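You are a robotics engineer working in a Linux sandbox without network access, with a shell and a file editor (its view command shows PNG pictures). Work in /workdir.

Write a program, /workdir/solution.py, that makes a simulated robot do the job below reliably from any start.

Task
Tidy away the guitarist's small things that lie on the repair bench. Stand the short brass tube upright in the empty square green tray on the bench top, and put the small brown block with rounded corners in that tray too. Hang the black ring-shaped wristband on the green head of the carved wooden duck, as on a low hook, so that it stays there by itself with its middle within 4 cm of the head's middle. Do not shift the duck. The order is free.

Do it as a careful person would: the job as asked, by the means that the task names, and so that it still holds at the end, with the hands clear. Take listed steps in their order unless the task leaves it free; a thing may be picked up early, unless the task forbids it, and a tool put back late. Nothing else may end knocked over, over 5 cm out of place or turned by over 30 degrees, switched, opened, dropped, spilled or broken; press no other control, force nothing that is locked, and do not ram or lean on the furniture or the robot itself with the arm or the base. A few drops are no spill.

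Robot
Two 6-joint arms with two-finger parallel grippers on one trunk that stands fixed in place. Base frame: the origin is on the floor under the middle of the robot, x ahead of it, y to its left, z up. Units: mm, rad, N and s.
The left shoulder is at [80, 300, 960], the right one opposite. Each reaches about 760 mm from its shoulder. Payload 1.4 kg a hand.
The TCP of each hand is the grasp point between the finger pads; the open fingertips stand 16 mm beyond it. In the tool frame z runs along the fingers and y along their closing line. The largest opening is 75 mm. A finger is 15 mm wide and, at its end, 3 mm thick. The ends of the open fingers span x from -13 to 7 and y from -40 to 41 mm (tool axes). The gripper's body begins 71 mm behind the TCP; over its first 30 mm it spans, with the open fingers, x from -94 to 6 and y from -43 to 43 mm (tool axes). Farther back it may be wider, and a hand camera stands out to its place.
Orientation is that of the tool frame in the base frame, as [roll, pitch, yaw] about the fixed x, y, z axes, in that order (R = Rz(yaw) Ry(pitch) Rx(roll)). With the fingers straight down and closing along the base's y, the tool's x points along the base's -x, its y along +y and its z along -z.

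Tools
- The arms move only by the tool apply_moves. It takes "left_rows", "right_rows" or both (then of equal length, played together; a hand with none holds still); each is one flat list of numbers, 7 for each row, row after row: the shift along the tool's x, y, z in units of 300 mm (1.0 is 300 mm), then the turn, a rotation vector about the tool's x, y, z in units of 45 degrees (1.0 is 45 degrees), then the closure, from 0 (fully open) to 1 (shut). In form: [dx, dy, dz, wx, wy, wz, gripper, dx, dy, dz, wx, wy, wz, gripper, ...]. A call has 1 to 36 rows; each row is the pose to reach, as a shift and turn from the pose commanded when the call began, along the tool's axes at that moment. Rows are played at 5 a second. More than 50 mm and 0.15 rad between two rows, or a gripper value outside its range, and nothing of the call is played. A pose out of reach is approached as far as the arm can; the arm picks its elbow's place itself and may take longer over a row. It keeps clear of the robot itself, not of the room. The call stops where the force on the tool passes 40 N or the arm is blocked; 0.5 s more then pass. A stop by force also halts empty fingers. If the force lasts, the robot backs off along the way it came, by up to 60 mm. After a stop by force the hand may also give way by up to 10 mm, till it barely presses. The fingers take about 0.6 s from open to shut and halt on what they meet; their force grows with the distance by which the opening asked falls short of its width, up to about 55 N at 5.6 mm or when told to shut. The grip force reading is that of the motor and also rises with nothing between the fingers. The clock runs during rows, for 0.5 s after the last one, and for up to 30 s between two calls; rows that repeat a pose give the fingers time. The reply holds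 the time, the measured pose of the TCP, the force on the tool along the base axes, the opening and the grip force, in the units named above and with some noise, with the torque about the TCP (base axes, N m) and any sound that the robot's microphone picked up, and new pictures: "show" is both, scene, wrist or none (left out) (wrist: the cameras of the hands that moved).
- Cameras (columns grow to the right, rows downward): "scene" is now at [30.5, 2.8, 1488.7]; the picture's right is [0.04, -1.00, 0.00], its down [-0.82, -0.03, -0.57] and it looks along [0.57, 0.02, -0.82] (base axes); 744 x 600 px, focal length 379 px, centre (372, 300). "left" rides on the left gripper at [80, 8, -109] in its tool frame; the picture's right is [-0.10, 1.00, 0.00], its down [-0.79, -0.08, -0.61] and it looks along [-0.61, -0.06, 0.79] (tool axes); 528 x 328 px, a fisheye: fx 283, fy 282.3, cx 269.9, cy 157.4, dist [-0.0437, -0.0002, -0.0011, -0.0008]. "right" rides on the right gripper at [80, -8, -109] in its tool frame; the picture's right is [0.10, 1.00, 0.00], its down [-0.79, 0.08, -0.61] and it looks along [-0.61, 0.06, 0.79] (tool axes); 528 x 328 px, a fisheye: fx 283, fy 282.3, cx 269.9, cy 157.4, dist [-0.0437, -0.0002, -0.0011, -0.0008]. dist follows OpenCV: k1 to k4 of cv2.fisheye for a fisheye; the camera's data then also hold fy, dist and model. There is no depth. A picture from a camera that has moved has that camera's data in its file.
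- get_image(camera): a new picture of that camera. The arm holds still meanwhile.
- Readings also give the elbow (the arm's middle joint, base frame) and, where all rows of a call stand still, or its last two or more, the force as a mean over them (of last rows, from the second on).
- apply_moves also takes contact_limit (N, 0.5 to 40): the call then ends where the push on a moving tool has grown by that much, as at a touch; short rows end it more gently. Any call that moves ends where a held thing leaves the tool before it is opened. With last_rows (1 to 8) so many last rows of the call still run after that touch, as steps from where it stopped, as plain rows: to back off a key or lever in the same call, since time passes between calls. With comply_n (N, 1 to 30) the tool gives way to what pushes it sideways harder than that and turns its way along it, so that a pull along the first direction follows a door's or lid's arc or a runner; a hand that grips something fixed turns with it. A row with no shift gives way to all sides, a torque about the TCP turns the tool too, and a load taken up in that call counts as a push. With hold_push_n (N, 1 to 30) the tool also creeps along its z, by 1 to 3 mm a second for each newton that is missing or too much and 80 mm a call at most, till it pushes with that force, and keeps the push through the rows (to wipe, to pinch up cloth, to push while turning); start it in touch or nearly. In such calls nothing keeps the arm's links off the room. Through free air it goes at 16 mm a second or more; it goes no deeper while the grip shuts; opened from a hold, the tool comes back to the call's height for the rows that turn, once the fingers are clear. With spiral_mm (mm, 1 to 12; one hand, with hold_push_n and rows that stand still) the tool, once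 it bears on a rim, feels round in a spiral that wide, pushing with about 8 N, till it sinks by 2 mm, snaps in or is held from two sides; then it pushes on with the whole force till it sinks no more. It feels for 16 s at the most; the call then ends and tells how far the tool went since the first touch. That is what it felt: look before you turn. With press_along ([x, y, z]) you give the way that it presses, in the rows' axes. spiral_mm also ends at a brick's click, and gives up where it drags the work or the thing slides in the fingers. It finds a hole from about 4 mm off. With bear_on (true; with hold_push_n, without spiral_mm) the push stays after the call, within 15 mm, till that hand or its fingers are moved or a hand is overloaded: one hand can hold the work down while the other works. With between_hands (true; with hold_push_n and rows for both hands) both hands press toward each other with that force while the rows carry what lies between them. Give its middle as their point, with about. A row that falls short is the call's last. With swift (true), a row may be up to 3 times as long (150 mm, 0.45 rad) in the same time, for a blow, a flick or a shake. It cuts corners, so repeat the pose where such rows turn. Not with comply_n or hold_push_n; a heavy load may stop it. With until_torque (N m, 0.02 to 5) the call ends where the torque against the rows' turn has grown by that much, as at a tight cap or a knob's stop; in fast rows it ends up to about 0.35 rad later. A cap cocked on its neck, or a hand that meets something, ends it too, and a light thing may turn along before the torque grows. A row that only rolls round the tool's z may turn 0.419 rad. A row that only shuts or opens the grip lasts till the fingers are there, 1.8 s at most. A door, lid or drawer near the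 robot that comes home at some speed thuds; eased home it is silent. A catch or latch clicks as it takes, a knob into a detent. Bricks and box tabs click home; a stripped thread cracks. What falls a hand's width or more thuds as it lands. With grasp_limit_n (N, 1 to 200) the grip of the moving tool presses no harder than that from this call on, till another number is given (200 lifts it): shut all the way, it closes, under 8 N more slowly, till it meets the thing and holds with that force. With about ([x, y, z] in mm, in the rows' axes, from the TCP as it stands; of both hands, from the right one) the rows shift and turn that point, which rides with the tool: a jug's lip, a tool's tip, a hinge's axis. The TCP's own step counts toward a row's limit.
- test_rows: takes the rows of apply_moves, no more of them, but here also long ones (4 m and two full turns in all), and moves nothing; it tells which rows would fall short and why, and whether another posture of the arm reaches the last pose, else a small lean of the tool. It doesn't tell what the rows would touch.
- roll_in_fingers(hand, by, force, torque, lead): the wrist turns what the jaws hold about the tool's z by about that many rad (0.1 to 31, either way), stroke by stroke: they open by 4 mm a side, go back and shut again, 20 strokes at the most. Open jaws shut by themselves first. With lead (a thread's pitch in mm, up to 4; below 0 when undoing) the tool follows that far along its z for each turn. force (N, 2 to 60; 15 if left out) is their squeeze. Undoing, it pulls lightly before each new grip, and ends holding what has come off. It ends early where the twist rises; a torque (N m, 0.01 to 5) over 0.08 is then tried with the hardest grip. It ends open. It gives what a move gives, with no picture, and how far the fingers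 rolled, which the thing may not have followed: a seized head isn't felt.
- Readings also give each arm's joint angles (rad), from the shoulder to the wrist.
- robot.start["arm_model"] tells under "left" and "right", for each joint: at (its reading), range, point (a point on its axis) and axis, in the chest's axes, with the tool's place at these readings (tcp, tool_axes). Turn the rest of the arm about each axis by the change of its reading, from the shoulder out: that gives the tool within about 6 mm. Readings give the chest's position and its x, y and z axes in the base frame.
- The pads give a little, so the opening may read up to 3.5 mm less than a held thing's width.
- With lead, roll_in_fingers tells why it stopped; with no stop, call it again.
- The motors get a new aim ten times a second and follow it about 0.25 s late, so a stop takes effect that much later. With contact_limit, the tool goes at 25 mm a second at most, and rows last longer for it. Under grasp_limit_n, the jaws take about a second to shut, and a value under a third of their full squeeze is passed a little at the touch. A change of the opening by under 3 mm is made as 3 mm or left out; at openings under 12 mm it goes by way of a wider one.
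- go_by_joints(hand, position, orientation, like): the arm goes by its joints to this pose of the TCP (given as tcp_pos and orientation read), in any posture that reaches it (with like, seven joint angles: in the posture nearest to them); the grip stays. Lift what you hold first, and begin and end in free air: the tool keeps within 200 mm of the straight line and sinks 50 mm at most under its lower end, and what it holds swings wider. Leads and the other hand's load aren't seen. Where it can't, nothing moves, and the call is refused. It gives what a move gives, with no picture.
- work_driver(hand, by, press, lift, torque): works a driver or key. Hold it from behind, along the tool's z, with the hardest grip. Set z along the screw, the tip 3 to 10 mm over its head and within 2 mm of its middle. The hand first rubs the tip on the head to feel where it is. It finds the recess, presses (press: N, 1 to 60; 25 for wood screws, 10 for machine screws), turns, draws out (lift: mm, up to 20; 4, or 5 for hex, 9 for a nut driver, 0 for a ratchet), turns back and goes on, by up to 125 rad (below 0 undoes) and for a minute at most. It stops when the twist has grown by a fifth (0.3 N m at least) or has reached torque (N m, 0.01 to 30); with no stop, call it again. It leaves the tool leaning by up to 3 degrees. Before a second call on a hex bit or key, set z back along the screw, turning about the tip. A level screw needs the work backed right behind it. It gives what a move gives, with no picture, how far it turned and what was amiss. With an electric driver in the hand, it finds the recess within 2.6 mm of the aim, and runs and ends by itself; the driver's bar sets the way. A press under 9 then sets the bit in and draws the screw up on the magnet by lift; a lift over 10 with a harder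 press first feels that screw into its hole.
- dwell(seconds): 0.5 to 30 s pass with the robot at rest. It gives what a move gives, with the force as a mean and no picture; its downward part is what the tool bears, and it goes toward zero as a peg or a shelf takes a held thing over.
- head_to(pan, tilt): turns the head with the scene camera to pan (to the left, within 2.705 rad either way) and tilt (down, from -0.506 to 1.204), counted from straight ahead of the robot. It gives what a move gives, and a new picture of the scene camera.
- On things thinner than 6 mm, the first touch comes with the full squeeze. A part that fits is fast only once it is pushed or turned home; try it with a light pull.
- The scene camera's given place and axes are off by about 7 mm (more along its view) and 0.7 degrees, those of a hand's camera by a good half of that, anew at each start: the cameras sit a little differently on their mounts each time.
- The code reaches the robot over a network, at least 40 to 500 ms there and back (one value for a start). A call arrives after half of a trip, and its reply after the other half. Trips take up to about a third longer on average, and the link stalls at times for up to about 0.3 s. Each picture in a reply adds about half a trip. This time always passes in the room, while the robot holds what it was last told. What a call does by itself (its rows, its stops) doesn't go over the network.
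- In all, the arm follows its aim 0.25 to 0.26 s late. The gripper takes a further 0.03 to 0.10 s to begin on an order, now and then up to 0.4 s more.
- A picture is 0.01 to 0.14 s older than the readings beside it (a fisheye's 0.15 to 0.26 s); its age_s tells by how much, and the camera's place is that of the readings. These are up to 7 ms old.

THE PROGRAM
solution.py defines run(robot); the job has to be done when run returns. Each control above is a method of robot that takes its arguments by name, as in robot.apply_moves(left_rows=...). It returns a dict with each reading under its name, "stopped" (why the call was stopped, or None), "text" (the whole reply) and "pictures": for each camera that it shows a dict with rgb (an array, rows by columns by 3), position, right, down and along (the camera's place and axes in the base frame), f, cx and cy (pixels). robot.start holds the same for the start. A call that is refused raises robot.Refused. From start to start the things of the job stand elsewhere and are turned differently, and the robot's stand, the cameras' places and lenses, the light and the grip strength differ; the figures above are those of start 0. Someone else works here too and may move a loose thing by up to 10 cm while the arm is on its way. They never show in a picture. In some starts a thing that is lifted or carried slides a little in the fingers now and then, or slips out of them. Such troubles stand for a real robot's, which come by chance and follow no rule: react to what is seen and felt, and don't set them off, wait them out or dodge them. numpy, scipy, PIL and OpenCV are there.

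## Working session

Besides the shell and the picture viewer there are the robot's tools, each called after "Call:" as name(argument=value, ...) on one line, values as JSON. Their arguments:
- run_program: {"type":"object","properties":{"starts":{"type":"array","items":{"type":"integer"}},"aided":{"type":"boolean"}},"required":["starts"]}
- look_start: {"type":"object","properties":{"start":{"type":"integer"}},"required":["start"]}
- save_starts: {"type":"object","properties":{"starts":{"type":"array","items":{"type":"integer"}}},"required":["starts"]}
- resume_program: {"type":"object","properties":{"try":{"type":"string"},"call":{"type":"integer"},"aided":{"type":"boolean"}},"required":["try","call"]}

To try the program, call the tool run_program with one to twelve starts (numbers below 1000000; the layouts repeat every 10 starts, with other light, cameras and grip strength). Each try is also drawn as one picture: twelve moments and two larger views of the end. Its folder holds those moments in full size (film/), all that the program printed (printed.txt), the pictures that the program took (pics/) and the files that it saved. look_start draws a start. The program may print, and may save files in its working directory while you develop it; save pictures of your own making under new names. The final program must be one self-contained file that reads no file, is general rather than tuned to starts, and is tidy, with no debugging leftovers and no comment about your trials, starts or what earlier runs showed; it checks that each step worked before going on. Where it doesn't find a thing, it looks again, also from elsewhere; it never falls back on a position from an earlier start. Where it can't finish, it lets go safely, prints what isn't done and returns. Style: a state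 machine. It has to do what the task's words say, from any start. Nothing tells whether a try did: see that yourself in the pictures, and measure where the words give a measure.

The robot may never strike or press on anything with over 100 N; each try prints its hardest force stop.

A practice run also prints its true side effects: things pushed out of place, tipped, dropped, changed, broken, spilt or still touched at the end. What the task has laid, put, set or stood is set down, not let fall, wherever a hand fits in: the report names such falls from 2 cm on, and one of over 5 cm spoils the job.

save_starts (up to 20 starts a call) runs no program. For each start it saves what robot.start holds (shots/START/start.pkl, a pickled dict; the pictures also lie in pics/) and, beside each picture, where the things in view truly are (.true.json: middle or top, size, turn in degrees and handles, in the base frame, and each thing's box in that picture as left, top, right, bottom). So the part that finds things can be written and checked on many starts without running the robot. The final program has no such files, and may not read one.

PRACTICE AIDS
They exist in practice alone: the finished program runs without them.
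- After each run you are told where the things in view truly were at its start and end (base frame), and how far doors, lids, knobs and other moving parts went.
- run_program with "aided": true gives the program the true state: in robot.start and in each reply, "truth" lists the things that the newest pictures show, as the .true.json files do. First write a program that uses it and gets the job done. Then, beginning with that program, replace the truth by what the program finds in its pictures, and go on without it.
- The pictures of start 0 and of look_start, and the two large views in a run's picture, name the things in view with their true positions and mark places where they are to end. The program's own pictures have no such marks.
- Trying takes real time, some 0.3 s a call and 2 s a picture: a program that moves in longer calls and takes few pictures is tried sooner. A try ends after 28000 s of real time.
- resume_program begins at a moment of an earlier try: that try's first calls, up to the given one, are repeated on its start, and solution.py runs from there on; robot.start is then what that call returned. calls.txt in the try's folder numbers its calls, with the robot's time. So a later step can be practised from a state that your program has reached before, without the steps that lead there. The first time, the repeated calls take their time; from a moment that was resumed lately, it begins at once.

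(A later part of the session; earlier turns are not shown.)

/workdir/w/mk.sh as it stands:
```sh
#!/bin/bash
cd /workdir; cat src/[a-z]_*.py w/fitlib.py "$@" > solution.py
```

```bash
cd /workdir && cat src/a_geom.py src/b_shapes.py
```

```text
import cv2
import numpy as np
from scipy.spatial import ConvexHull
from scipy.spatial.transform import Rotation

BENCH = 850.0
UP = np.array([0.0, 0.0, 1.0])
DEG = np.pi / 180
DESTINATION = {"block": "tray", "tube": "tray", "band": "duck"}


# ---------------------------------------------------------------- geometry

def turn(vector):
    return Rotation.from_rotvec(vector).as_matrix()


def turn_vector(matrix):
    return Rotation.from_matrix(matrix).as_rotvec()


def orthonormal(axes):
    return Rotation.from_matrix(np.transpose(axes)).as_matrix()


def yawed(angle):
    return turn(np.multiply.outer(angle, UP))


def length(vectors):
    return np.linalg.norm(vectors, axis=-1)


def unit(vectors):
    return vectors / np.maximum(length(vectors), 1e-9)[..., None]


def ramp(value, low, high):
    return np.clip((value - low) / (high - low), 0, 1)


def grid(*axes):
    return np.stack(np.meshgrid(*axes, indexing="ij"), -1).reshape(-1, len(axes)).astype(float)


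def circle(radius, z, count=32):
    angle = np.arange(count) * 2 * np.pi / count
    return np.c_[radius * np.cos(angle), radius * np.sin(angle), np.full(count, float(z))]


def cylinder(radius, low, high, count=32):
    return np.r_[circle(radius, low, count), circle(radius, high, count)]


def ellipsoid(radii, count=24):
    levels = np.linspace(-np.pi / 2, np.pi / 2, count // 2 + 1)
    return np.concatenate([circle(np.cos(a), np.sin(a), count) for a in levels]) * radii


def rounded_box(low, high, radii):
    corners = grid(*zip(np.add(low, radii), np.subtract(high, radii)))
    return (corners[:, None] + ellipsoid(radii, 12)).reshape(-1, 3)


class Pose:
    def __init__(self, position, axes=np.eye(3)):
        self.p, self.R = np.array(position, float), np.array(axes, float)

    def __call__(self, points):
        return np.asarray(points) @ self.R.T + self.p

    def __matmul__(self, other):
        return Pose(self(other.p), self.R @ other.R)

    def inverse(self):
        return Pose(-self.p @ self.R, self.R.T)

    def shifted(self, shift):
        return Pose(self.p + shift, self.R)

    def turned(self, vector):
        return Pose(self.p, turn(vector) @ self.R)

    def toward(self, other, share):
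        return self.shifted(share * (other.p - self.p)).turned(share * turn_vector(other.R @ self.R.T))

    def gap(self, other):
        """Distance and angle to another pose."""
        return length(other.p - self.p), length(turn_vector(other.R @ self.R.T))


ORIGIN = Pose(np.zeros(3))


class Solid:
    """The convex hull of some points."""

    def __init__(self, points):
        planes = np.unique(ConvexHull(points).equations.round(3), axis=0)
        self.normals, self.offsets = planes[:, :3], planes[:, 3]

    def distance(self, points):
        return (points @ self.normals.T + self.offsets).max(-1)

    def hides(self, eye, points, margin):
        slope = (points - eye) @ self.normals.T + 1e-9
        cut = (margin - self.normals @ eye - self.offsets) / slope
        enters = np.where(slope < 0, cut, 0).max(-1)
        return enters < np.where(slope > 0, cut, 1).min(-1, initial=1)


# ---------------------------------------------------------------- shapes

class Part:
    """A convex piece of one colour. Its outline counts only where it lies within the
    parts `within` and outside the parts `without`; a hole has the colour outside it."""

    def __init__(self, colour, points, hole=False, within=(), without=()):
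        self.colour, self.points = colour, np.asarray(points, float)
        self.hole, self.within, self.without = hole, within, without


class Shape:
    """A thing's parts (for outlines), probes (colour, points, weight; for coarse searches),
    solids (for hiding and clearance) and rests (height of its origin, axes, yaws to try)."""

    def __init__(self, parts, probes=(), solids=(), rests=()):
        self.parts, self.probes, self.rests = parts, probes, rests
        self.solids = [Solid(points) for points in solids]
        self.corners = np.concatenate(solids) if solids else None


def solid_probes(colour, points, margin=8.0):
    points = points[np.linspace(0, len(points) - 1, 23).astype(int)]
    middle = (points.min(0) + points.max(0)) / 2
    spokes = points - middle
    return [(colour, middle + np.r_[spokes * 0.75, spokes[::3] * 0.3], 1.0),
            (colour, points + margin * unit(spokes), -0.8)]


def rest(height, tip=(0, 0, 0), span=1, step=20):
    return height, turn(np.multiply(tip, DEG)), np.arange(0, span, step) * DEG


TUBE_RADIUS, TUBE_LENGTH = 12.5, 60.0
BLOCK_SIZE = np.array([50.0, 35.0, 30.0])
BAND_RADIUS, BAND_BORE, BAND_WIDTH = 33.9, 31.7, 14.0
BAND_MIDDLE, BAND_PINCH, TUBE_HOLD = 32.5, 4.0, 12.0
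TRAY_INNER, TRAY_HEIGHT, TRAY_FLOOR = 60.0, 50.0, 3.0
HEAD_RADII, HEAD_HEIGHT = np.array([28.7, 19.2, 21.8]), 115.3

TUBE_SKIN = cylinder(TUBE_RADIUS, -TUBE_LENGTH / 2, TUBE_LENGTH / 2 - 1)
BLOCK_SKIN = rounded_box([-25, -17.5, -8.6], [25, 17.5, 15], [5.8, 5.8, 5.8])
TRAY_SKIN = np.r_[rounded_box([-65.6, -65.6, 23], [65.6, 65.6, 23], [7.4, 7.4, 0]),
                  rounded_box([-63.2, -63.2, -25], [63.2, 63.2, -25], [7.4, 7.4, 0])]
TRAY_WALLS = [grid([TRAY_INNER + 1, 65], [-65, 65], [-25, 25]) @ yawed(a * DEG) for a in (0, 90, 180, 270)]
BAND_WALL = grid([BAND_BORE, BAND_RADIUS], [-8.8, 8.8], [-BAND_WIDTH / 2, BAND_WIDTH / 2])
HEAD_SKIN = ellipsoid(HEAD_RADII)
NECK_SKIN = cylinder(14.4, -50, -10, 16) + [3.6, 0, 0]
BILL_SKIN = np.r_[grid([-26], [-9.7, 9.7], [-8.5, -0.7]), grid([-61], [-9, 9], [-14.6, -12.5])]
BODY_SKIN = np.r_[grid([-28], [-15, 15], [-95, -65]), grid([15, 100], [-45, 45], [-100, -65]),
                  grid([5, 100], [-20, 20], [-HEAD_HEIGHT, -45]), [[162, 0, -35]]]

SHAPES = {
    "tray": Shape([Part("green", TRAY_SKIN)], solid_probes("green", TRAY_SKIN, 20), TRAY_WALLS,
                  [rest(TRAY_HEIGHT / 2, span=90, step=15)]),
    "duck": Shape(
        [Part("green", HEAD_SKIN, without=[1, 2]), Part("green", NECK_SKIN, without=[0, 2]),
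         Part("brass", BILL_SKIN, without=[0])],
        solid_probes("green", HEAD_SKIN) + [("brass", grid([-56, -46, -36], [-4, 4], [-8]), 0.7),
                                            ("brown", grid([50, 75, 100], [-20, 0, 20], [-65]), 0.5)],
        [ellipsoid(HEAD_RADII, 12), NECK_SKIN, BILL_SKIN, BODY_SKIN], [rest(HEAD_HEIGHT, span=360)]),
    "band": Shape(
        [Part("black", cylinder(BAND_RADIUS, -BAND_WIDTH / 2, BAND_WIDTH / 2, 48)),
         Part("black", circle(BAND_BORE, BAND_WIDTH / 2, 48), hole=True, within=[2]),
         Part("black", circle(BAND_BORE, -BAND_WIDTH / 2, 48), hole=True, within=[1])],
        [("black", circle(BAND_BORE + 1, 0, 24), 1.0),
         ("black", np.r_[circle(48, 0, 16), circle(8, 0, 8)], -0.8)],
        [BAND_WALL @ yawed(a * DEG) for a in range(0, 360, 30)], [rest(BAND_WIDTH / 2)]),
    "block": Shape([Part("brown", BLOCK_SKIN)], solid_probes("brown", BLOCK_SKIN),
                   [grid(*np.outer(BLOCK_SIZE, np.linspace(-0.5, 0.5, 3)))],
                   [rest(15, span=180), rest(15, (180, 0, 0), 180), rest(17.5, (90, 0, 0), 360),
                    rest(25, (0, 90, 0), 360)]),
    "tube": Shape([Part("brass", TUBE_SKIN)], solid_probes("brass", TUBE_SKIN),
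                  [np.concatenate([circle(TUBE_RADIUS, z, 12) for z in np.linspace(-0.5, 0.5, 4) * TUBE_LENGTH])],
                  [rest(TUBE_LENGTH / 2), rest(TUBE_RADIUS, (0, 90, 0), 180, 15)]),
}

OPEN = 75.0
USUAL_UP = np.array([-np.sin(35 * DEG), 0, -np.cos(35 * DEG)])
FINGER_TIP = np.array([[5.5, 0, 16], [5.5, 2.6, 16], [-5.3, 0, 16.3], [-16.5, 0, 4],
                       [-34.4, 0, -24.6], [8.4, 8.1, -24.6]])
FINGER = np.r_[FINGER_TIP, [[8.4, 22, -55], [8.4, 22, -70], [8.4, 0, -70], [-60, 0, -70]]]
FINGER_SOLID = Solid(FINGER)
FINGER_EDGES = np.concatenate([np.linspace(*ends) for ends in (
    ([6, 0, 16], [8, 0, -55], 8), ([6, 3, 16], [8, 8, -20], 5), ([8, 10, -27], [8, 22, -55], 4),
    ([-6, 0, 16], [-18, 0, 3], 3), ([-6, 3, 16], [-18, 6, 3], 3), ([-23, 0, -5], [-55, 0, -55], 5),
    ([-23, 8, -5], [-55, 20, -55], 5))])
HAND_BODY = np.r_[grid([-94, -60, -26, 8], np.linspace(-60, 60, 5), [-60]), grid([-94, 8], [-60, 0, 60], [-100]),
                  grid([30, 55], [0], [-116]), ellipsoid([15, 23, 15], 8)[7:-7] + [86, 0, -116],
                  np.concatenate([circle(35, z, 6) for z in (-140, -190, -240)]) - [44, 0, 0]]


def finger_poses(opening):
    return [Pose([0, side * opening / 2, 0], np.diag([1, side, 1])) for side in (1, -1)]


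OPEN_TIPS = Shape([Part("grey", pose(FINGER_TIP)) for pose in finger_poses(OPEN)])
```

```bash
cd /workdir && cat src/c_vision.py src/d_arm.py
```

```text
# ---------------------------------------------------------------- vision

def enclosed(points, polygon):
    """Which image points lie within a convex polygon."""
    edges = np.roll(polygon, -1, 0) - polygon
    spokes = points[:, None] - polygon
    sides = edges[:, 0] * spokes[..., 1] - edges[:, 1] * spokes[..., 0]
    return (sides >= 0).all(1) | (sides <= 0).all(1)


def sample(image, pixels):
    flat = pixels.reshape(-1, 2).astype(np.float32)
    padded = np.resize(flat, (len(flat) // 1024 + 1, 1024, 2))
    values = cv2.remap(image, padded, None, cv2.INTER_LINEAR).reshape(-1, *image.shape[2:])
    return values[:len(flat)].reshape(*pixels.shape[:-1], *image.shape[2:])


def camera_pose(picture):
    return Pose(picture["position"], orthonormal([picture["right"], picture["down"], picture["along"]]))


class Match:
    """A shape's pose in a picture, how well its visible outline lies on edges of its colour,
    and the share of the outline that is visible."""

    def __init__(self, pose, quality, visible):
        self.pose, self.quality, self.visible = pose, quality, visible


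class View:
    """One picture with its camera, and how strongly each pixel has each thing's colour."""

    def __init__(self, picture, camera):
        self.camera = camera
        self.focal = np.array([picture["f"], picture.get("fy", picture["f"])])
        self.centre = np.array([picture["cx"], picture["cy"]]) - 0.5
        self.fisheye = picture.get("dist")
        rgb = picture["rgb"].astype(np.float32)
        self.light = 330 * (rgb / 255) ** 1.5
        self.colours = self.classify(rgb)
        self.inside = np.ones(rgb.shape[:2], np.float32)
        self.uncovered = self.inside.copy()
        self.screens = []

    def project(self, points, camera=None):
        local = (camera or self.camera).inverse()(points)
        if self.fisheye is None:
            return local[..., :2] / np.maximum(local[..., 2:], 1) * self.focal + self.centre
        angle = np.minimum(np.arctan2(length(local[..., :2]), local[..., 2]), 1.6)
        radius = angle * np.polyval([*self.fisheye[::-1], 1], angle ** 2)
        return unit(local[..., :2]) * radius[..., None] * self.focal + self.centre

    def classify(self, rgb):
        """Colours are judged against the bench's wood, which takes out light and cast."""
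        smooth = cv2.GaussianBlur(rgb, (0, 0), 0.6) + 6
        red, green, blue = np.log(smooth).transpose(2, 0, 1)
        tones = np.dstack([np.log(smooth.mean(2)), red - green, green - blue])
        wood = sample(tones, self.project(grid(np.arange(430, 760, 6), np.arange(-400, 400, 6), [BENCH])))
        wood = wood[(abs(wood[:, 1] - 0.3) < 0.25) & (abs(wood[:, 2] - 0.45) < 0.35)]
        if len(wood) > 20:
            wood = np.median(wood[wood[:, 0] >= np.median(wood[:, 0])], axis=0)
        else:
            wood = np.array([5.0, 0.23, 0.38], np.float32)
        light, warm, yellow = (tones - wood).transpose(2, 0, 1)
        return {
            "green": ramp(-warm, 0.08, 0.25) * ramp(yellow - warm, 0.03, 0.2),
            "brass": ramp(yellow, 0.2, 0.55) * ramp(warm, -0.35, -0.15),
            "brown": (ramp(warm - yellow, 0.03, 0.16) * ramp(-light, 0.08, 0.3)
                      * ramp(warm, -0.03, 0.07) * ramp(yellow, -0.55, -0.35)),
            "black": ramp(-light, 0.5, 1.4),
            "grey": ramp(-light, 0.3, 0.9),
        }

    def add_fingers(self, tool, opening):
        """Fingers hide what is behind them, and nothing black shows in front of them."""
        for pose in finger_poses(opening):
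            self.screens.append((FINGER_SOLID, self.camera.inverse() @ tool @ pose))
            corners = cv2.convexHull(self.project((tool @ pose)(FINGER)).round().astype(np.int32))
            cv2.fillConvexPoly(self.uncovered, corners, 0)
            cv2.polylines(self.uncovered, [corners], True, 0, 4)
        self.colours["black"] *= self.uncovered

    def hidden(self, points, camera, others):
        screens = [(solid, camera @ pose) for solid, pose in self.screens]
        screens += [(solid, pose) for shape, pose in others for solid in shape.solids]
        hidden = np.zeros(len(points), bool)
        for solid, pose in screens:
            hidden |= solid.hides(pose.inverse()(camera.p), pose.inverse()(points), 1.0)
        return hidden

    def probe(self, shape, placed):
        """How well the probes meet their colours; `placed` takes their points to pixels."""
        return sum(weight * sample(self.colours[colour], placed(points)).mean(-1)
                   for colour, points, weight in shape.probes)

    def aim(self, placed):
        """Turns the camera to where the probes of the placed shapes meet their colours best."""
        swing = np.arange(-13, 13.1, 0.65)
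        turns = turn(grid(swing, swing, np.linspace(-6, 6, 5)) * DEG)
        scores = 0
        for shape, pose in placed:
            local = self.camera.inverse() @ pose
            scores += self.probe(shape, lambda points: self.project(self.camera(local(points) @ turns)))
        self.camera = self.camera @ Pose(np.zeros(3), turns[scores.argmax()])

    def spots(self, shape, positions, rotations, count):
        """The positions, well apart, where the shape's probes meet their colours best."""
        colour, points, _ = shape.probes[0]
        near = cv2.dilate(self.colours[colour], np.ones((5, 5)))
        met = sample(near, self.project(positions[:, None] + points[::4] @ rotations[0].T))
        positions = positions[met.mean(1) > 0.15]
        if not len(positions):
            return
        scores = np.max([self.probe(shape, lambda points: self.project(positions[:, None] + points @ R.T))
                         for R in rotations], axis=0)
        enough = max(0.1, 0.4 * scores.max())
        for _ in range(count):
            if scores.max() < enough:
                return
            spot = positions[scores.argmax()]
            scores[length(positions - spot) < 20] = 0
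            yield spot

    def outline(self, shape, pose, camera):
        """For each part: colour, points on its outline, and normals that leave the colour."""
        pixels = [self.project(pose(part.points), camera) for part in shape.parts]
        orders = [cv2.convexHull(each.astype(np.float32), returnPoints=False).ravel() for each in pixels]
        polygons = [each[order] for each, order in zip(pixels, orders)]
        for part, order, polygon in zip(shape.parts, orders, polygons):
            edges = np.roll(polygon, -1, 0) - polygon
            lengths = length(edges) + 1e-9
            ends = np.cumsum(lengths)
            count = int(np.clip(ends[-1] / 2.5, 16, 150))
            along = (np.arange(count) + 0.5) / count * ends[-1]
            edge = np.searchsorted(ends, along)
            left = ((ends[edge] - along) / lengths[edge])[:, None]
            corners = part.points[order]
            points = corners[edge] * left + np.roll(corners, -1, 0)[edge] * (1 - left)
            at = polygon[edge] + edges[edge] * (1 - left)
            normals = unit(edges[edge][:, ::-1] * [1, -1])
            normals *= np.sign(((at - polygon.mean(0)) * normals).sum()) * (-1 if part.hole else 1)
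            keep = np.ones(count, bool)
            for other in part.within:
                keep &= enclosed(at, polygons[other])
            for other in part.without:
                keep &= ~enclosed(at, polygons[other])
            if keep.any():
                yield part.colour, points[keep], normals[keep]

    def edges(self, colour, at, normals, reach):
        """Along each normal: where the colour ends, how clearly, and whether that is in view."""
        steps = np.arange(-reach - 3, reach + 3.1, 0.5)
        pixels = at[:, None] + steps[:, None] * normals[:, None]
        profile = cv2.blur(sample(self.colours[colour], pixels), (3, 1))
        free = sample(self.uncovered if colour == "black" else self.inside, pixels)
        free = cv2.erode(free, np.ones((1, 9)))[:, 4:-4] > 0.99
        strength = np.maximum(profile[:, :-8] - profile[:, 8:], 0) * free
        light = sample(self.light, pixels)
        contrast = length(light[:, 2:-6] - light[:, 6:-2])
        steps = steps[4:-4]
        best = (strength * (contrast + 5) * np.exp(-0.5 * (steps / reach) ** 2)).argmax(1)
        weight = (strength > 0.02) * contrast ** 3 * (abs(steps - steps[best, None]) < 1.6) + 1e-9
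        offset = (weight * steps).sum(1) / weight.sum(1)
        return offset, strength[np.arange(len(at)), best], free[:, len(steps) // 2]

    def trace(self, shape, pose, camera, others, reach):
        """Rows of outline point, normal, edge pixel and strength, and the match they make."""
        rows = []
        for colour, points, normals in self.outline(shape, pose, camera):
            at = self.project(pose(points), camera)
            offset, strength, free = self.edges(colour, at, normals, reach)
            rows.append(np.c_[points, normals, at + offset[:, None] * normals, strength, offset, free])
        rows = np.concatenate(rows)
        seen = (rows[:, 9] > 0) & ~self.hidden(pose(rows[:, :3]), camera, others)
        quality = (rows[seen, 7] * np.exp(-0.5 * (rows[seen, 8] / 1.5) ** 2)).sum() / (seen.sum() + 3)
        return rows[seen, :8], Match(pose, quality, seen.mean())

    def fit(self, camera, items, reaches, camera_spread=np.zeros(6), others=()):
        """Moves the items (shape, pose, spread) and the camera till outlines lie on edges. A spread
        holds the expected errors along and about the base axes. Gives camera and matches."""
        spread = np.concatenate([camera_spread] + [each for _, _, each in items])
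        free = np.flatnonzero(spread)
        starts = [camera] + [pose for _, pose, _ in items]
        change = np.zeros(len(spread))

        def poses(change):
            steps = (change * spread).reshape(-1, 2, 3)
            return [pose.shifted(shift).turned(angle) for pose, (shift, angle) in zip(starts, steps)]

        def traces(reach):
            camera, *moved = poses(change)
            placed = [(item[0], pose) for item, pose in zip(items, moved)]
            return [self.trace(*each, camera, placed[:i] + placed[i + 1:] + list(others), reach)
                    for i, each in enumerate(placed)]

        def misses(change, tables):
            camera, *moved = poses(change)
            return np.concatenate([((self.project(pose(rows[:, :3]), camera) - rows[:, 5:7]) * rows[:, 3:5]).sum(1)
                                   for pose, rows in zip(moved, tables)])

        for reach in reaches:
            tables = [rows for rows, _ in traces(reach)]
            strength = np.concatenate(tables)[:, 7]
            miss = misses(change, tables)
            slope = np.array([misses(change + step, tables) - miss
                              for step in 1e-3 * np.eye(len(change))[free]]) * 1e3
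            for _ in range(2):
                weight = strength / (1 + (miss / (0.4 * reach)) ** 2) / (0.6 * reach) ** 2
                step = np.linalg.solve((slope * weight) @ slope.T + np.eye(len(free)),
                                       slope @ (weight * miss) + change[free])
                change[free] -= step
                miss = miss - step @ slope
        return poses(change)[0], [match for _, match in traces(2)]


# ---------------------------------------------------------------- arms

class Trouble(Exception):
    """A step did not go as planned."""


def hand_axes(heading, lean):
    """The fingers lean from straight down towards the heading, and close across it."""
    return yawed(heading) @ turn([0, -lean, 0]) @ np.diag([-1.0, 1.0, -1.0])


def ahead(tool):
    """The level direction that a hand is heading in."""
    return unit(np.cross(tool.R[:, 1], UP))


class Chain:
    """An arm's kinematics as its motors read it, for many postures at once."""

    def __init__(self, start, side):
        model, chest = start["arm_model"][side], np.array(start["chest position"])
        moving = np.ptp(model["range"], axis=1) > 0
        self.zero, self.limits, points, axes = (
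            np.array(model[key])[moving] for key in ("at", "range", "point", "axis"))
        self.points, self.axes = points + chest, unit(axes)
        self.tool = Pose(model["tcp"] + chest, orthonormal(model["tool_axes"]))

    def forward(self, angles):
        """The tool's positions and axes, and each joint's point and axis."""
        R, shift, points, axes = np.eye(3)[None].repeat(len(angles), 0), 0, [], []
        for point, axis, change in zip(self.points, self.axes, (angles - self.zero).T):
            points.append(R @ point + shift)
            axes.append(R @ axis)
            R = R @ turn(change[:, None] * axis)
            shift = points[-1] - R @ point
        return R @ self.tool.p + shift, R @ self.tool.R, np.stack(points, 1), np.stack(axes, 1)

    def spare(self, goals):
        """For each goal, how far the joints stay from their limits and from a stretched elbow;
        negative where it is out of reach."""
        positions, rotations = np.array([g.p for g in goals]), np.array([g.R for g in goals])
        angles = np.tile(self.zero, (len(goals), 1))
        for _ in range(14):
            p, R, points, axes = self.forward(angles)
            miss = np.c_[(positions - p) / 200, turn_vector(rotations @ R.transpose(0, 2, 1))]
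            slope = np.concatenate([np.cross(axes, p[:, None] - points) / 200, axes], 2)
            step = np.linalg.solve(slope @ slope.transpose(0, 2, 1) + 1e-3 * np.eye(6), slope @ miss[..., None])
            angles += step[..., 0] * 0.4 / np.maximum(0.4, abs(step).max(1))
        spare = np.minimum(angles - self.limits[:, 0], self.limits[:, 1] - angles)
        spare[:, 2] = (angles[:, 2] - 0.4) / 2
        return spare.min(1) - 10 * length(miss)


class Arm:
    """One hand. `slack` takes the tool as read to the tool as it truly stands; `mount` is the
    camera and `grip` the held thing, both in the tool frame."""

    def __init__(self, robot, side):
        self.robot, self.side = robot, side
        self.outward = 1 if side == "left" else -1
        self.chain = Chain(robot.start, side)
        self.slack, self.mount = Pose(np.zeros(3)), None
        self.closure, self.held, self.grip, self.held_width = 0.0, None, None, 0.0
        self.note(robot.start)

    def note(self, reply):
        axes = Rotation.from_euler("xyz", reply[f"{self.side}_orientation"]).as_matrix()
        self.reading = Pose(reply[f"{self.side}_tcp_pos"], axes)
        self.opening = reply[f"{self.side}_grip_width"]

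    @property
    def tool(self):
        return self.reading @ self.slack

    @property
    def slipped(self):
        return self.held is not None and self.opening < 0.45 * self.held_width

    def heading(self, point):
        x, y, _ = point - self.chain.points[0]
        return np.arctan2(y, x)

    def spare(self, goals):
        return self.chain.spare([goal @ self.slack.inverse() for goal in goals])

    def play(self, poses, **options):
        rows = []
        for pose in poses:
            step = self.tool.inverse() @ pose
            step = self.slack @ step @ self.slack.inverse()
            rows += [*step.p / 300, *turn_vector(step.R) / (45 * DEG), self.closure]
        reply = self.robot.apply_moves(**{f"{self.side}_rows": [float(x) for x in rows]}, **options)
        self.note(reply)
        if self.slipped:
            raise Trouble(f"the {self.held} slipped out of the fingers")
        if reply["stopped"]:
            raise Trouble(f"the {self.side} hand was stopped: {reply['stopped']}")
        return reply

    def move(self, goal, pace=25.0):
        """Goes to the goal on a straight line, at `pace` mm a row."""
        distance, angle = self.tool.gap(goal)
        count = int(max(distance / pace, angle / (0.004 * pace))) + 1
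        poses = [self.tool.toward(goal, min(1, (row + 1) / count)) for row in range(count + 1)]
        for first in range(0, len(poses), 36):
            self.play(poses[first:first + 36])

    def settle(self, goal, tolerance, tries=7):
        """Closes in on the goal till the readings agree. Friction can end a long step short or
        carry it too far, so the last stretch is a slow step of its own."""
        for _ in range(tries):
            distance, angle = self.tool.gap(goal)
            if distance < tolerance and angle < 0.01 * tolerance:
                return
            if distance > 14 and tolerance < 4:
                self.move(self.tool.toward(goal, 1 - 8 / distance), pace=10)
            else:
                self.move(goal, pace=4 * tolerance)
        if self.tool.gap(goal)[0] > tolerance + 5:
            raise Trouble(f"the {self.side} hand does not get to its place")

    def set_opening(self, opening, **options):
        self.closure = float(1 - min(opening, OPEN) / OPEN)
        self.play([self.tool] * 5, **options)

    def picture(self):
        return self.play([self.tool], show="wrist")["pictures"][self.side]
```

```bash
cd /workdir && cat src/e_bench.py src/f_plan.py
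```

```text
# ---------------------------------------------------------------- the bench

TRACKING, REFINING = (14, 10, 7, 5, 3, 2), (7, 4, 3, 2)
SEEN, SURE = 0.3, 0.55


class Bench:
    """Where the things are. A lost thing keeps its last pose as an obstacle till it is found."""

    def __init__(self):
        self.poses, self.lost = {}, set(SHAPES)

    def placed(self, but=()):
        return [(SHAPES[name], pose) for name, pose in self.poses.items() if name not in but]

    def ground(self, points):
        if "tray" not in self.poses:
            return BENCH
        return BENCH + TRAY_FLOOR * (abs(self.poses["tray"].inverse()(points)[..., :2]).max(-1) < TRAY_INNER)

    def clearance(self, clouds, but=()):
        """For each cloud of points, its distance from the things, up to 50 mm."""
        room = np.full(clouds.shape[:-1], 50.0)
        for shape, pose in self.placed(but):
            local = pose.inverse()(clouds)
            near = ((local > shape.corners.min(0) - 50) & (local < shape.corners.max(0) + 50)).all(-1)
            room[near] = np.min([room[near]] + [solid.distance(local[near]) for solid in shape.solids], axis=0)
        return room.min(-1)

    def done(self, name):
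        if self.lost & {name, DESTINATION[name]} or name not in self.poses:
            return False
        pose = self.poses[name]
        if name == "band":
            local = self.poses["duck"].inverse() @ pose
            return length(local.p) < 30 and abs(local.p[:2]).max() < 20
        return self.ground(pose.p) > BENCH and (name == "block" or abs(pose.R[2, 2]) > 0.98)

    @staticmethod
    def spread(name, pose, distance):
        """How far a thing may be from its pose: one that rests only slides and turns."""
        if name == "band" and pose.p[2] > BENCH + 2 * BAND_WIDTH:
            return np.repeat([min(distance, 4), 0.2], 3)
        is_round = name in ("band", "tube") and abs(pose.R[2, 2]) > 0.9
        return np.array([distance, distance, 0, 0, 0, 0 if is_round else 0.025 * distance])

    def guesses(self, view, name):
        """Lists of poses that a thing may have in a picture, the likeliest list first."""
        shape = SHAPES[name]
        for height, axes, yaws in shape.rests:
            positions = grid(np.arange(360, 790, 4), np.arange(-480, 480, 4), [height])
            positions[:, 2] += BENCH if name in ("tray", "duck") else self.ground(positions)
            rotations = yawed(yaws) @ axes
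            yield [Pose(spot, R) for spot in view.spots(shape, positions, rotations, 4) for R in rotations]
        if name == "band" and "duck" not in self.lost:
            yield [self.poses["duck"] @ Pose([-2, -0.2 * roll, z], turn(np.array([roll, pitch, 0]) * DEG))
                   for roll in (-20, 0, 20) for z, pitch in ((-12, 28), (0, 20), (8, -15))]

    def search(self, view, name):
        """The best match of a thing anywhere in a picture."""
        shape, but = SHAPES[name], self.lost | {name}
        best, handicap = Match(None, 0, 0), 0
        for poses in self.guesses(view, name):
            for pose in poses:
                item = shape, pose, self.spread(name, pose, 12)
                _, (match,) = view.fit(view.camera, [item], REFINING, others=self.placed(but))
                if (match.quality > best.quality + handicap and match.visible > 0.3
                        and self.clearance(match.pose(shape.probes[0][1]), but) > -8):
                    best, handicap = match, 0
            if best.quality > 0.65:
                break
            handicap = 0.05
        return best

    def align(self, view, camera, camera_spread, wanted):
        """Fits the camera and all things that are not lost to a picture."""
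        names = [name for name in self.poses if name not in self.lost]
        if not names:
            return {}
        items = [(SHAPES[name], self.poses[name],
                  self.spread(name, self.poses[name], 10 if name in wanted else 2)) for name in names]
        view.camera, matches = view.fit(camera, items, TRACKING, camera_spread)
        return dict(zip(names, matches))

    def update(self, view, camera_spread, wanted=()):
        """Brings the things' poses and the view's camera up to date; tells which things it shows."""
        camera, wanted = view.camera, set(wanted)
        matches = self.align(view, camera, camera_spread, wanted)
        gone = {name for name, match in matches.items()
                if match.visible > 0.3 and match.quality < (SEEN if name in wanted else 0.2)}
        if gone:
            self.lost |= gone
            view.camera = camera
            matches = self.align(view, camera, camera_spread, wanted)
        found = set()
        for name in SHAPES:
            doubtful = name in wanted and name in matches and matches[name].quality < SURE
            if name in self.lost or doubtful:
                match = self.search(view, name)
                if match.quality > (matches[name].quality + 0.1 if doubtful else SEEN + 0.1):
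                    self.poses[name] = match.pose
                    self.lost.discard(name)
                    found.add(name)
        if found:
            matches = self.align(view, camera, camera_spread, wanted | found)
        shown = {name for name, match in matches.items() if match.visible > 0.15 and match.quality > SEEN}
        self.poses.update({name: matches[name].pose for name in shown})
        return shown | found


# ---------------------------------------------------------------- planning

class Plan:
    """Tool poses to go through, the fingers' opening at the last, and the thing they relate to."""

    def __init__(self, stations, opening, anchor, risk=0.0):
        self.stations, self.opening, self.anchor, self.risk = stations, opening, anchor, risk


def between(stations, steps):
    return [a.toward(b, i / steps) for a, b in zip(stations, stations[1:]) for i in range(steps)] + stations[-1:]


def levelled(axes, up):
    """The axes turned the shortest way that makes their direction `up` point up."""
    now = axes @ up
    return turn(unit(np.cross(now, UP)) * np.arccos(np.clip(now[2], -1, 1))) @ axes


def nearest_axis(axes, direction):
    both = np.r_[axes, -axes]
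    return both[(both @ direction).argmax()]


def lies(name, pose):
    return name == "tube" and abs(pose.R[2, 2]) < 0.7


class Planner:
    """Tries many ways for a hand, and rates each by its nearness to things and joint limits."""

    def __init__(self, bench, arms):
        self.bench, self.arms = bench, arms

    def risks(self, arm, paths, opening, load=(), but=(), scale=6.0):
        """One number for each path of tool poses; infinite where it is blocked or out of reach."""
        spare = arm.spare([pose for path in paths for pose in path]).reshape(len(paths), -1).min(1)
        risks, fit = np.full(len(paths), np.inf), np.flatnonzero(spare > 0.02)
        if len(fit):
            hand = np.concatenate([HAND_BODY] + [pose(FINGER_EDGES) for pose in finger_poses(opening)])
            cloud = np.r_[hand, np.reshape(load, (-1, 3))]
            clouds = np.array([[pose(cloud) for pose in paths[i]] for i in fit])
            room = self.bench.clearance(clouds, but).min(1)
            heights = clouds[:, :, :len(hand), 2].min(1) - BENCH
            body = heights[:, :len(HAND_BODY)].min(1)
            risk = np.exp(-room / scale) + 0.5 * np.exp(-body / 5) + 0.5 * np.exp(-spare[fit] / 0.08)
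            risks[fit] = np.where((room > 1.5) & (body > 2) & (heights.min(1) > 0), risk, np.inf)
        return risks

    def rated(self, arm, plans, load=(), but=()):
        """The plans that can be done, the safest first."""
        for opening in {plan.opening for plan in plans}:
            group = [plan for plan in plans if plan.opening == opening]
            paths = [between(plan.stations, 2) for plan in group]
            for plan, risk in zip(group, self.risks(arm, paths, opening, load, but)):
                plan.risk += risk
        return sorted((plan for plan in plans if plan.risk < np.inf), key=lambda plan: plan.risk)

    def route(self, arm, goal):
        """Two waypoints at the lowest height that is well clear of everything."""
        def raised(pose, height):
            rise = height - pose.p[2]
            return pose.shifted(rise * UP).turned(-0.15 * DEG * rise * yawed(arm.heading(pose.p))[:, 1])

        rises = np.arange(0, 190, 15)
        lowest = max(arm.tool.p[2], goal.p[2], BENCH + 70)
        routes = [[raised(arm.tool, lowest + rise), raised(goal, lowest + rise)] for rise in rises]
        load = arm.grip(SHAPES[arm.held].corners) if arm.held else ()
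        risks = self.risks(arm, [between(route, 20) for route in routes], arm.opening, load, scale=12)
        if risks.min() == np.inf:
            raise Trouble(f"there is no free way for the {arm.side} hand")
        return routes[(risks + rises / 350).argmin()]

    def holds(self, arm, name):
        """Ways to take a thing: its kind, heading, the point between the pads and the width there."""
        pose = self.bench.poses[name]
        headings = arm.heading(pose.p) + np.arange(-60, 61, 15) * DEG
        if name == "band":
            for heading in headings:
                for side in (-1, 1):
                    yield side, heading, pose.p + side * BAND_MIDDLE * yawed(heading)[:, 1], BAND_PINCH
        elif name == "tube" and not lies(name, pose):
            for heading in headings:
                yield 0, heading, pose.p + TUBE_HOLD * UP, 2 * TUBE_RADIUS
        else:
            for index, width in enumerate(np.ptp(SHAPES[name].corners, axis=0)):
                for side in (-1, 1) if abs(pose.R[2, index]) < 0.5 else ():
                    forward = side * unit(np.cross(pose.R[:, index], UP))
                    offset = TUBE_HOLD if name == "tube" and index < 2 else 0
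                    yield (index, side), np.arctan2(forward[1], forward[0]), pose.p + offset * forward, width

    def picks(self, arm, name):
        """The safest pick for each kind of hold and each lean of the hand."""
        plans, pose = [], self.bench.poses[name]
        for kind, heading, point, width in self.holds(arm, name):
            for lean in range(-32 if lies(name, pose) else 0, 62, 4):
                axes = hand_axes(heading, lean * DEG)
                tips = (point + FINGER_EDGES @ axes.T)[:, 2].min()
                back = -axes[:, 2] * [1, 1, 0]
                tool = Pose(point + max(0, self.bench.ground(pose.p) + 1.5 - tips) * (UP + 0.8 * back), axes)
                stations = [tool.shifted(70 * UP + 45 * back), tool.shifted(25 * UP), tool]
                aside = 0.1 * (1 - np.cos(heading - arm.heading(point)))
                for margin in (30, 14):
                    plans.append(Plan(stations, min(OPEN, width + margin), name, aside))
                    plans[-1].kind, plans[-1].width = (kind, lean), width
        return list({plan.kind: plan for plan in self.rated(arm, plans)[::-1]}.values())[::-1]

    def settings(self, arm, name, grip, up, spots, swings):
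        """Tool poses that rest the held thing on the spots, with its direction `up` pointing up."""
        level = levelled(hand_axes(0, np.arctan2(-up[0], -up[2])), up)
        depth = (grip(SHAPES[name].corners) @ up).min()
        for spot in spots:
            for swing in swings:
                axes = yawed(arm.heading(spot) + swing * DEG) @ level
                yield Pose((spot - axes @ grip.p) * [1, 1, 0] + (self.bench.ground(spot) - depth) * UP, axes)

    def into_tray(self, arm, name, grip, width):
        """The first thing goes to the far side, which leaves the near side to the second."""
        tray, plans = self.bench.poses["tray"], []
        first = not any(self.bench.done(other) for other in ("block", "tube"))
        up = nearest_axis(grip.R.T[2:] if name == "tube" else grip.R.T, USUAL_UP)
        spots = tray(grid(*[[-30, -17, 0, 17, 30]] * 2, [0]))
        for tool in self.settings(arm, name, grip, up, spots, (-30, -15, 0, 15, 30)):
            stations = [tool.shifted(rise * UP) for rise in (TRAY_HEIGHT + 25, 12, 0)]
            crowding = 0.006 * (40 - (tool(grip.p) - tray.p) @ ahead(tool)) if first else 0
            plans += [Plan(stations, min(OPEN, width + margin), "tray", crowding + 1 / margin) for margin in (20, 10)]
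        return self.rated(arm, plans, grip(SHAPES[name].corners), [name])

    def onto_duck(self, arm, name, grip, width):
        """The band is lowered along its axis, its back first, till its front meets the bill."""
        plans = []
        upright = grip if grip.R[:, 2] @ USUAL_UP > 0 else grip @ Pose(np.zeros(3), turn([np.pi, 0, 0]))
        across = upright.R[1]
        for tilt in range(0, 27, 2):
            slope = self.bench.poses["duck"] @ Pose([0.5, 0, 0], turn([0, tilt * DEG, 0]))
            for swing in range(-45, 46, 15):
                hand = Pose(np.zeros(3), yawed(swing * DEG - np.arctan2(-across[0], across[1]))) @ upright.inverse()
                stations = [slope @ hand.shifted([0, 2.5 * np.sign(hand.p[1]), height])
                            for height in (46, 30, 12, 5 - 0.45 * tilt)]
                plans.append(Plan(stations, BAND_PINCH + 9, "duck", 0.015 * (26 - tilt)))
        return self.rated(arm, plans, but=[name])

    def onto_bench(self, arm, name, grip, width):
        """A free place from which the arm nearest to the thing's destination can take it well."""
        destination = self.bench.poses.get(DESTINATION[name], arm.tool).p
        finisher = min(self.arms, key=lambda each: length(each.chain.points[0] - destination))
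        up, plans = nearest_axis(grip.R.T, USUAL_UP), []
        spots = grid(range(465, 600, 40), range(-330, 340, 55), [BENCH])
        for tool in self.settings(arm, name, grip, up, spots, range(-90, 91, 30)):
            pose = tool @ grip
            spoke = (pose.p - finisher.chain.points[0]) * [1, 1, 0]
            awkward = ((length(spoke) - 420) / 200) ** 2 + lies(name, pose) * 2 * (unit(spoke) @ pose.R[:, 2]) ** 2
            awkward += np.exp(-self.bench.clearance(pose.p[None] + 20 * UP, [name]) / 25)
            if self.bench.ground(pose.p) == BENCH:
                stations = [tool.shifted(rise * UP) for rise in (60, 12, 0)]
                plans.append(Plan(stations, min(OPEN, width + 16), None, awkward))
        return self.rated(arm, plans, grip(SHAPES[name].corners), [name])

    def places(self, arm, name, grip, width, direct):
        method = self.onto_bench if not direct else self.onto_duck if name == "band" else self.into_tray
        return method(arm, name, grip, width)

    def transfer(self, name, direct):
        """The pick that, with its best place, is the safest way to move a thing: risk, arm, pick."""
        best = np.inf, None, None
        for arm in self.arms:
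            for pick in self.picks(arm, name):
                if pick.risk < best[0] - 0.1:
                    grip = pick.stations[-1].inverse() @ self.bench.poses[name]
                    for place in self.places(arm, name, grip, pick.width, direct)[:1]:
                        best = min(best, (pick.risk + place.risk, arm, pick), key=lambda each: each[0])
        return best
```

```bash
cd /workdir && cat src/g_job.py
```

```text
# ---------------------------------------------------------------- the job

GRIP_FORCE = 30
HEAD_POSES = ((0.0, 0.9), (0.3, 0.8), (-0.3, 0.8))
MOST_STEPS, MOST_SETBACKS = 160, 14
UNDONE = {"block": "the block is not in the tray", "tube": "the tube does not stand in the tray",
          "band": "the wristband does not hang on the duck's head"}


class Job:
    """The state machine. Each state is a method that returns the next one."""

    def __init__(self, robot):
        self.robot = robot
        self.arms = [Arm(robot, "right"), Arm(robot, "left")]
        self.bench = Bench()
        self.planner = Planner(self.bench, self.arms)
        self.arm, self.name, self.plan = self.arms[0], None, None
        self.trail, self.surveyed, self.giving_up = [], False, False

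    def run(self):
        state, setbacks = self.survey, 0
        for step in range(MOST_STEPS):
            self.giving_up = step > MOST_STEPS - 15 or setbacks > MOST_SETBACKS
            try:
                state = state()
            except (Trouble, self.robot.Refused) as trouble:
                print(f"{state.__name__}: {trouble}")
                state, setbacks = self.recover, setbacks + 1
            if state is None or setbacks > MOST_SETBACKS + 4:
                break
        undone = [text for name, text in UNDONE.items() if not self.bench.done(name)]
        print("Not done: " + "; ".join(undone) if undone else "Done.")

    # ---- states

    def survey(self):
        """Looks over the bench with the head, and with the hands for what that does not show."""
        free = [arm for arm in self.arms if not arm.held]
        for arm in free:
            self.park(arm)
        for pan, tilt in HEAD_POSES:
            picture = self.robot.head_to(pan=pan, tilt=tilt)["pictures"]["scene"]
            self.bench.update(View(picture, camera_pose(picture)), np.repeat([6, 0.6 * DEG], 3),
                              () if self.arm.held else SHAPES)
            if not self.bench.lost:
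                break
        if self.arm.held:
            return self.carry
        for arm, swing in [(arm, swing) for swing in (25, 0) for arm in free]:
            if self.bench.lost:
                self.overlook(arm, swing)
                self.park(arm)
        self.surveyed = True
        return self.choose

    def choose(self):
        """Decides on the next thing and the hand for it; a detour by the bench is the last resort."""
        names = [name for name, destination in DESTINATION.items() if not self.giving_up
                 and not self.bench.done(name) and not self.bench.lost & {name, destination}]
        if not self.surveyed and (self.bench.lost or not names):
            return self.survey
        for direct in (True, False):
            options = []
            for name in names:
                risk, arm, pick = self.planner.transfer(name, direct)
                options += [(risk + 0.15 * len(options), name, arm, pick)] if pick else []
                if risk < 0.8:
                    break
            if options:
                _, self.name, self.arm, self.plan = min(options, key=lambda each: each[0])
                return self.approach
        return None if self.surveyed else self.survey

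    def approach(self):
        for arm in self.arms:
            if arm is not self.arm:
                self.park(arm)
        if self.arm.mount is None:
            self.overlook(self.arm, 25)
            return self.choose
        self.surveyed = False
        self.arm.set_opening(self.plan.opening)
        return self.grasp if self.follow(self.plan.stations) else self.choose

    def grasp(self):
        arm, width = self.arm, self.plan.width
        arm.set_opening(0, grasp_limit_n=GRIP_FORCE)
        if not max(1.5, width - 6) < arm.opening < width + 6:
            raise Trouble(f"the fingers closed to {arm.opening:.0f} mm on the {self.name}")
        arm.grip = arm.tool.inverse() @ self.bench.poses.pop(self.name)
        arm.grip.p[1] = np.sign(arm.grip.p[1]) * BAND_MIDDLE if self.name == "band" else 0
        arm.held, arm.held_width, self.trail = self.name, arm.opening, []
        return self.lift

    def lift(self):
        self.arm.settle(self.arm.tool.shifted(30 * UP), 6)
        self.look(self.arm)
        return self.carry

    def carry(self):
        """Takes the held thing to its destination or, failing that, to a free place."""
        arm = self.arm
        direct = not self.giving_up and DESTINATION[arm.held] not in self.bench.lost
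        load = arm, arm.held, arm.grip, arm.held_width
        plans = (direct and self.planner.places(*load, True)) or self.planner.places(*load, False)
        if not plans:
            raise Trouble(f"there is no place for the {arm.held}")
        self.plan = plans[0]
        return self.release if self.follow(self.plan.stations) else self.carry

    def release(self):
        arm, name = self.arm, self.arm.held
        pose = arm.tool @ arm.grip
        if self.plan.anchor != "duck":
            pose.R = levelled(pose.R, nearest_axis(np.eye(3), pose.R[2]))
            pose.p[2] += self.bench.ground(pose.p) - pose(SHAPES[name].corners)[:, 2].min()
        self.bench.poses[name], arm.held = pose, None
        arm.set_opening(self.plan.opening)
        self.withdraw()
        self.look(arm, name)
        return self.choose

    def recover(self):
        """Takes the hand back into free air, and looks at the bench anew."""
        arm = self.arm
        if arm.slipped:
            self.bench.lost.add(arm.held)
            arm.held = None
        if not arm.held and arm.closure == 1:
            arm.set_opening(arm.opening + 14)
        self.withdraw()
        return self.survey

    # ---- steps that the states share

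    def look(self, arm, wanted=None):
        """Measures the held thing, the things on the bench and the hand's true pose."""
        view = View(arm.picture(), arm.tool @ arm.mount)
        view.add_fingers(arm.tool, arm.opening)
        if arm.held:
            self.measure_grip(arm, view)
        shown = self.bench.update(view, np.repeat([3, 0.5 * DEG], 3), [wanted])
        arm.slack = arm.reading.inverse() @ view.camera @ arm.mount.inverse()
        return wanted is None or wanted in shown

    def measure_grip(self, arm, view):
        """Follows the held thing, which may slide and turn between the pads."""
        shape, spread = SHAPES[arm.held], np.array([4, 1.5, 4, 0.05, 0.15, 0.05])
        others = [(each, arm.tool.inverse() @ pose) for each, pose in self.bench.placed(self.bench.lost)]
        _, (best,) = view.fit(arm.mount, [(shape, arm.grip, spread)], TRACKING, others=others)
        for x, z, angle in grid([-8, 8], [-8, 8], [-0.5, 0, 0.5]) if best.quality < SURE else ():
            slid = Pose([x, 0, z], turn([0, angle, 0])) @ arm.grip
            _, (match,) = view.fit(arm.mount, [(shape, slid, spread)], TRACKING, others=others)
            if match.quality > best.quality + 0.1 and match.visible > 0.25:
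                best = match
        if best.quality > SEEN and best.visible > 0.25:
            arm.grip = best.pose
        view.screens += [(solid, arm.mount.inverse() @ arm.grip) for solid in shape.solids]

    def overlook(self, arm, swing):
        """Looks over the bench from above. The first such look calibrates camera and arm."""
        heading = -arm.outward * swing * DEG
        position = (arm.chain.points[0] + 370 * yawed(heading)[:, 0]) * [1, 1, 0] + (BENCH + 205) * UP
        arm.set_opening(OPEN)
        self.travel(arm, Pose(position, hand_axes(heading, 28 * DEG)))
        if arm.mount is not None:
            self.look(arm)
            return
        picture = arm.picture()
        view = View(picture, camera_pose(picture))
        view.camera, _ = view.fit(view.camera, [(OPEN_TIPS, arm.tool, np.zeros(6))], (20,) + TRACKING,
                                  np.repeat([4, 0.3 * DEG], 3))
        mount = arm.tool.inverse() @ view.camera
        view.add_fingers(arm.tool, arm.opening)
        view.aim(self.bench.placed(self.bench.lost))
        if len(self.bench.update(view, np.repeat([10, 2 * DEG], 3))) < 2:
            raise Trouble(f"the {arm.side} hand's camera does not show the things")
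        arm.mount, arm.slack = mount, arm.reading.inverse() @ view.camera @ mount.inverse()

    def travel(self, arm, goal):
        up, over = self.planner.route(arm, goal)
        arm.settle(up, 7)
        arm.move(over)
        arm.settle(goal, 7)

    def park(self, arm):
        goal = Pose([300, arm.outward * 400, BENCH + 190], hand_axes(arm.outward * 22 * DEG, 20 * DEG))
        if arm.tool.gap(goal)[0] > 30:
            self.travel(arm, goal)

    def follow(self, stations):
        """Goes through the stations with a look at each. They follow small changes of the anchor
        and the grip; after a large one the hand withdraws, and the answer is False."""
        arm, anchor = self.arm, self.plan.anchor

        def frames():
            return self.bench.poses.get(anchor, ORIGIN), arm.grip if arm.held else ORIGIN

        def goal(station):
            (anchor_then, grip_then), (anchor_now, grip_now) = planned, frames()
            return anchor_now @ anchor_then.inverse() @ station @ grip_then @ grip_now.inverse()

        planned = frames()
        self.travel(arm, stations[0])
        for station in stations:
            touching = station is stations[-1] and arm.held
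            for _ in range(3):
                if station is not stations[0]:
                    arm.settle(goal(station).shifted(-UP if touching else 0), 1.5, 4 if touching else 7)
                if not self.look(arm, anchor):
                    raise Trouble(f"the {anchor} is not where it was")
                distance, angle = station.gap(goal(station))
                if distance > 12 or angle > 8 * DEG:
                    self.withdraw()
                    return False
                if station is stations[0] or arm.tool.gap(goal(station))[0] < 3.5:
                    break
            self.trail.append(arm.tool)
        return True

    def withdraw(self):
        """Goes back the way that the hand came."""
        trail, self.trail = self.trail, []
        for pose in trail[::-1]:
            if pose.p[2] > self.arm.tool.p[2] + 20:
                self.arm.settle(pose, 4.5)


def run(robot):
    Job(robot).run()
```

```bash
cd /workdir && cat w/fitlib.py && cat w/sheet.py && cat w/dev.py && w/mk.sh w/log.py && python3 -c "import solution"
```

```text
def draw(view,rgb,items,camera=None,scale=1,others=True):
    camera=camera or view.camera
    im=cv2.resize(np.ascontiguousarray(rgb[...,::-1]),None,fx=scale,fy=scale,interpolation=cv2.INTER_CUBIC)
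    for i,(shape,pose) in enumerate(items):
        for col,X,n in view.outline(shape,pose,camera):
            hid=view.hidden(pose(X),camera,items[:i]+items[i+1:])
            for (u,v),h in zip((view.project(pose(X),camera)+.5)*scale-.5,hid):
                if 0<=u<im.shape[1]-2 and 0<=v<im.shape[0]-2: im[int(round(v)):int(round(v))+(scale>1)+1,int(round(u))]=(255,0,255) if h else (255,255,0)
    return im
NAMES={'brass slide':'tube','green tested tray':'tray','felt waxing block':'block','wristband':'band','carved duck':'duck'}
def truth(things):
    out={}
    for t in things:
        if t['name'] in NAMES and 'centre' in t:
            n=NAMES[t['name']]; P=Pose(t['centre'],yawed(t['yaw']*DEG))
            if n=='duck': P=Pose(P([-49.2,0,HEAD_HEIGHT-68]),P.R)
            out[n]=P
    return out
def tool_of(rep,side): return Pose(rep[side+'_tcp_pos'],rpy(rep[side+'_orientation']))
import sys,cv2,numpy as np,os
def sheet(files,out,cols=3,scale=1.0,flip=True):
    ims=[]
    for f in files:
        im=cv2.imread(f)
        if 'scene' not in f and flip: im=im[::-1,::-1].copy()
        if 'scene' in f: im=im[110:438,108:636].copy()
        im=cv2.resize(im,None,fx=scale,fy=scale,interpolation=cv2.INTER_CUBIC)
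        cv2.putText(im,os.path.basename(f)[:-4],(4,14),0,0.5,(255,255,255),1)
        ims.append(im)
    while len(ims)%cols: ims.append(np.zeros_like(ims[0]))
    cv2.imwrite(out,np.vstack([np.hstack(ims[i:i+cols]) for i in range(0,len(ims),cols)]))
if __name__=='__main__':
    d=sys.argv[1]; cols=int(sys.argv[2]); sc=float(sys.argv[3])
    sheet([f'{d}/pics/{n}.png' for n in sys.argv[4:]],'w/sheet.png',cols,sc)
import pickle,json,sys,time,glob
for _f in sorted(glob.glob('/workdir/src/[a-z]_*.py'))+['/workdir/w/fitlib.py']: exec(compile(open(_f).read(),_f,'exec'))
np.set_printoptions(precision=1,suppress=True,linewidth=170)
def rpy(o): return Rotation.from_euler('xyz',o).as_matrix()
```

Call:
run_program(starts=[0], aided=true)

```text
start 0: the program ran to its end; ended at 1208 s after 406 calls; force stops 0; side effects: none; picture: runs/011_start0/film.png
truly, at the start (base frame, mm): brass slide middle [654.0, -57.0, 880.0], turned -162.0 degrees; green tested tray top [620.0, -270.0, 853.0], turned 0.0 degrees; felt waxing block middle [452.0, -204.0, 865.0], turned 136.0 degrees; wristband middle [580.0, -40.0, 857.0], turned 0.0 degrees; carved duck middle [563.0, 150.0, 918.0], turned 0.0 degrees; green tested tray middle [620.0, -270.0, 875.0], turned 0.0 degrees; red instrument lead plug middle [710.0, 298.0, 857.0], turned 0.0 degrees; guitar lead far plug middle [555.0, 578.0, 857.0], turned -1.0 degrees; rechargeable battery middle [734.0, -236.0, 859.0], turned 99.0 degrees; fuzz pedal foot button middle [748.0, -350.0, 897.0], slid to -0.0 (shut 0.0, open 3.0); red instrument lead far plug middle [750.0, 288.0, 857.0], turned 0.0 degrees; rechargeable battery middle [734.0, -188.0, 859.0], turned 94.0 degrees; nine volt battery middle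 [734.0, -140.0, 859.0], turned 89.0 degrees; red instrument lead middle [730.0, 124.0, 854.0]; blue instrument lead plug middle [785.0, 298.0, 857.0], turned 0.0 degrees; fuzz pedal middle [790.0, -350.0, 870.0], turned -90.0 degrees
truly, at the end (base frame, mm): brass slide middle [593.0, -286.0, 884.0], turned -167.0 degrees; green tested tray top [620.0, -270.0, 853.0], turned 0.0 degrees; felt waxing block middle [639.0, -268.0, 869.0], turned -177.0 degrees; wristband middle [511.0, 152.0, 954.0], turned 20.0 degrees; carved duck middle [563.0, 150.0, 918.0], turned 0.0 degrees; guitar lead far plug middle [555.0, 578.0, 857.0], turned -1.0 degrees; green tested tray middle [620.0, -270.0, 875.0], turned 0.0 degrees
truly, parts that move: fuzz pedal foot button slides from 0 (shut) to 3 (open) mm: -0 at the start, -0 to -0 on the way, -0 at the end; fuzz pedal fuzz knob turns from 0 (shut) to 270 (open) degrees: 135 at the start, 135 to 135 on the way, 135 at the end; fuzz pedal level knob turns from 0 (shut) to 270 (open) degrees: 135 at the start, 135 to 135 on the way, 135 at the end; battery tester test button slides from 0 (shut) to 3 (open) mm: -0 at the start, -0 to -0 on the way, -0 at the end
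Not done: the block is not in the tray; the tube does not stand in the tray
```

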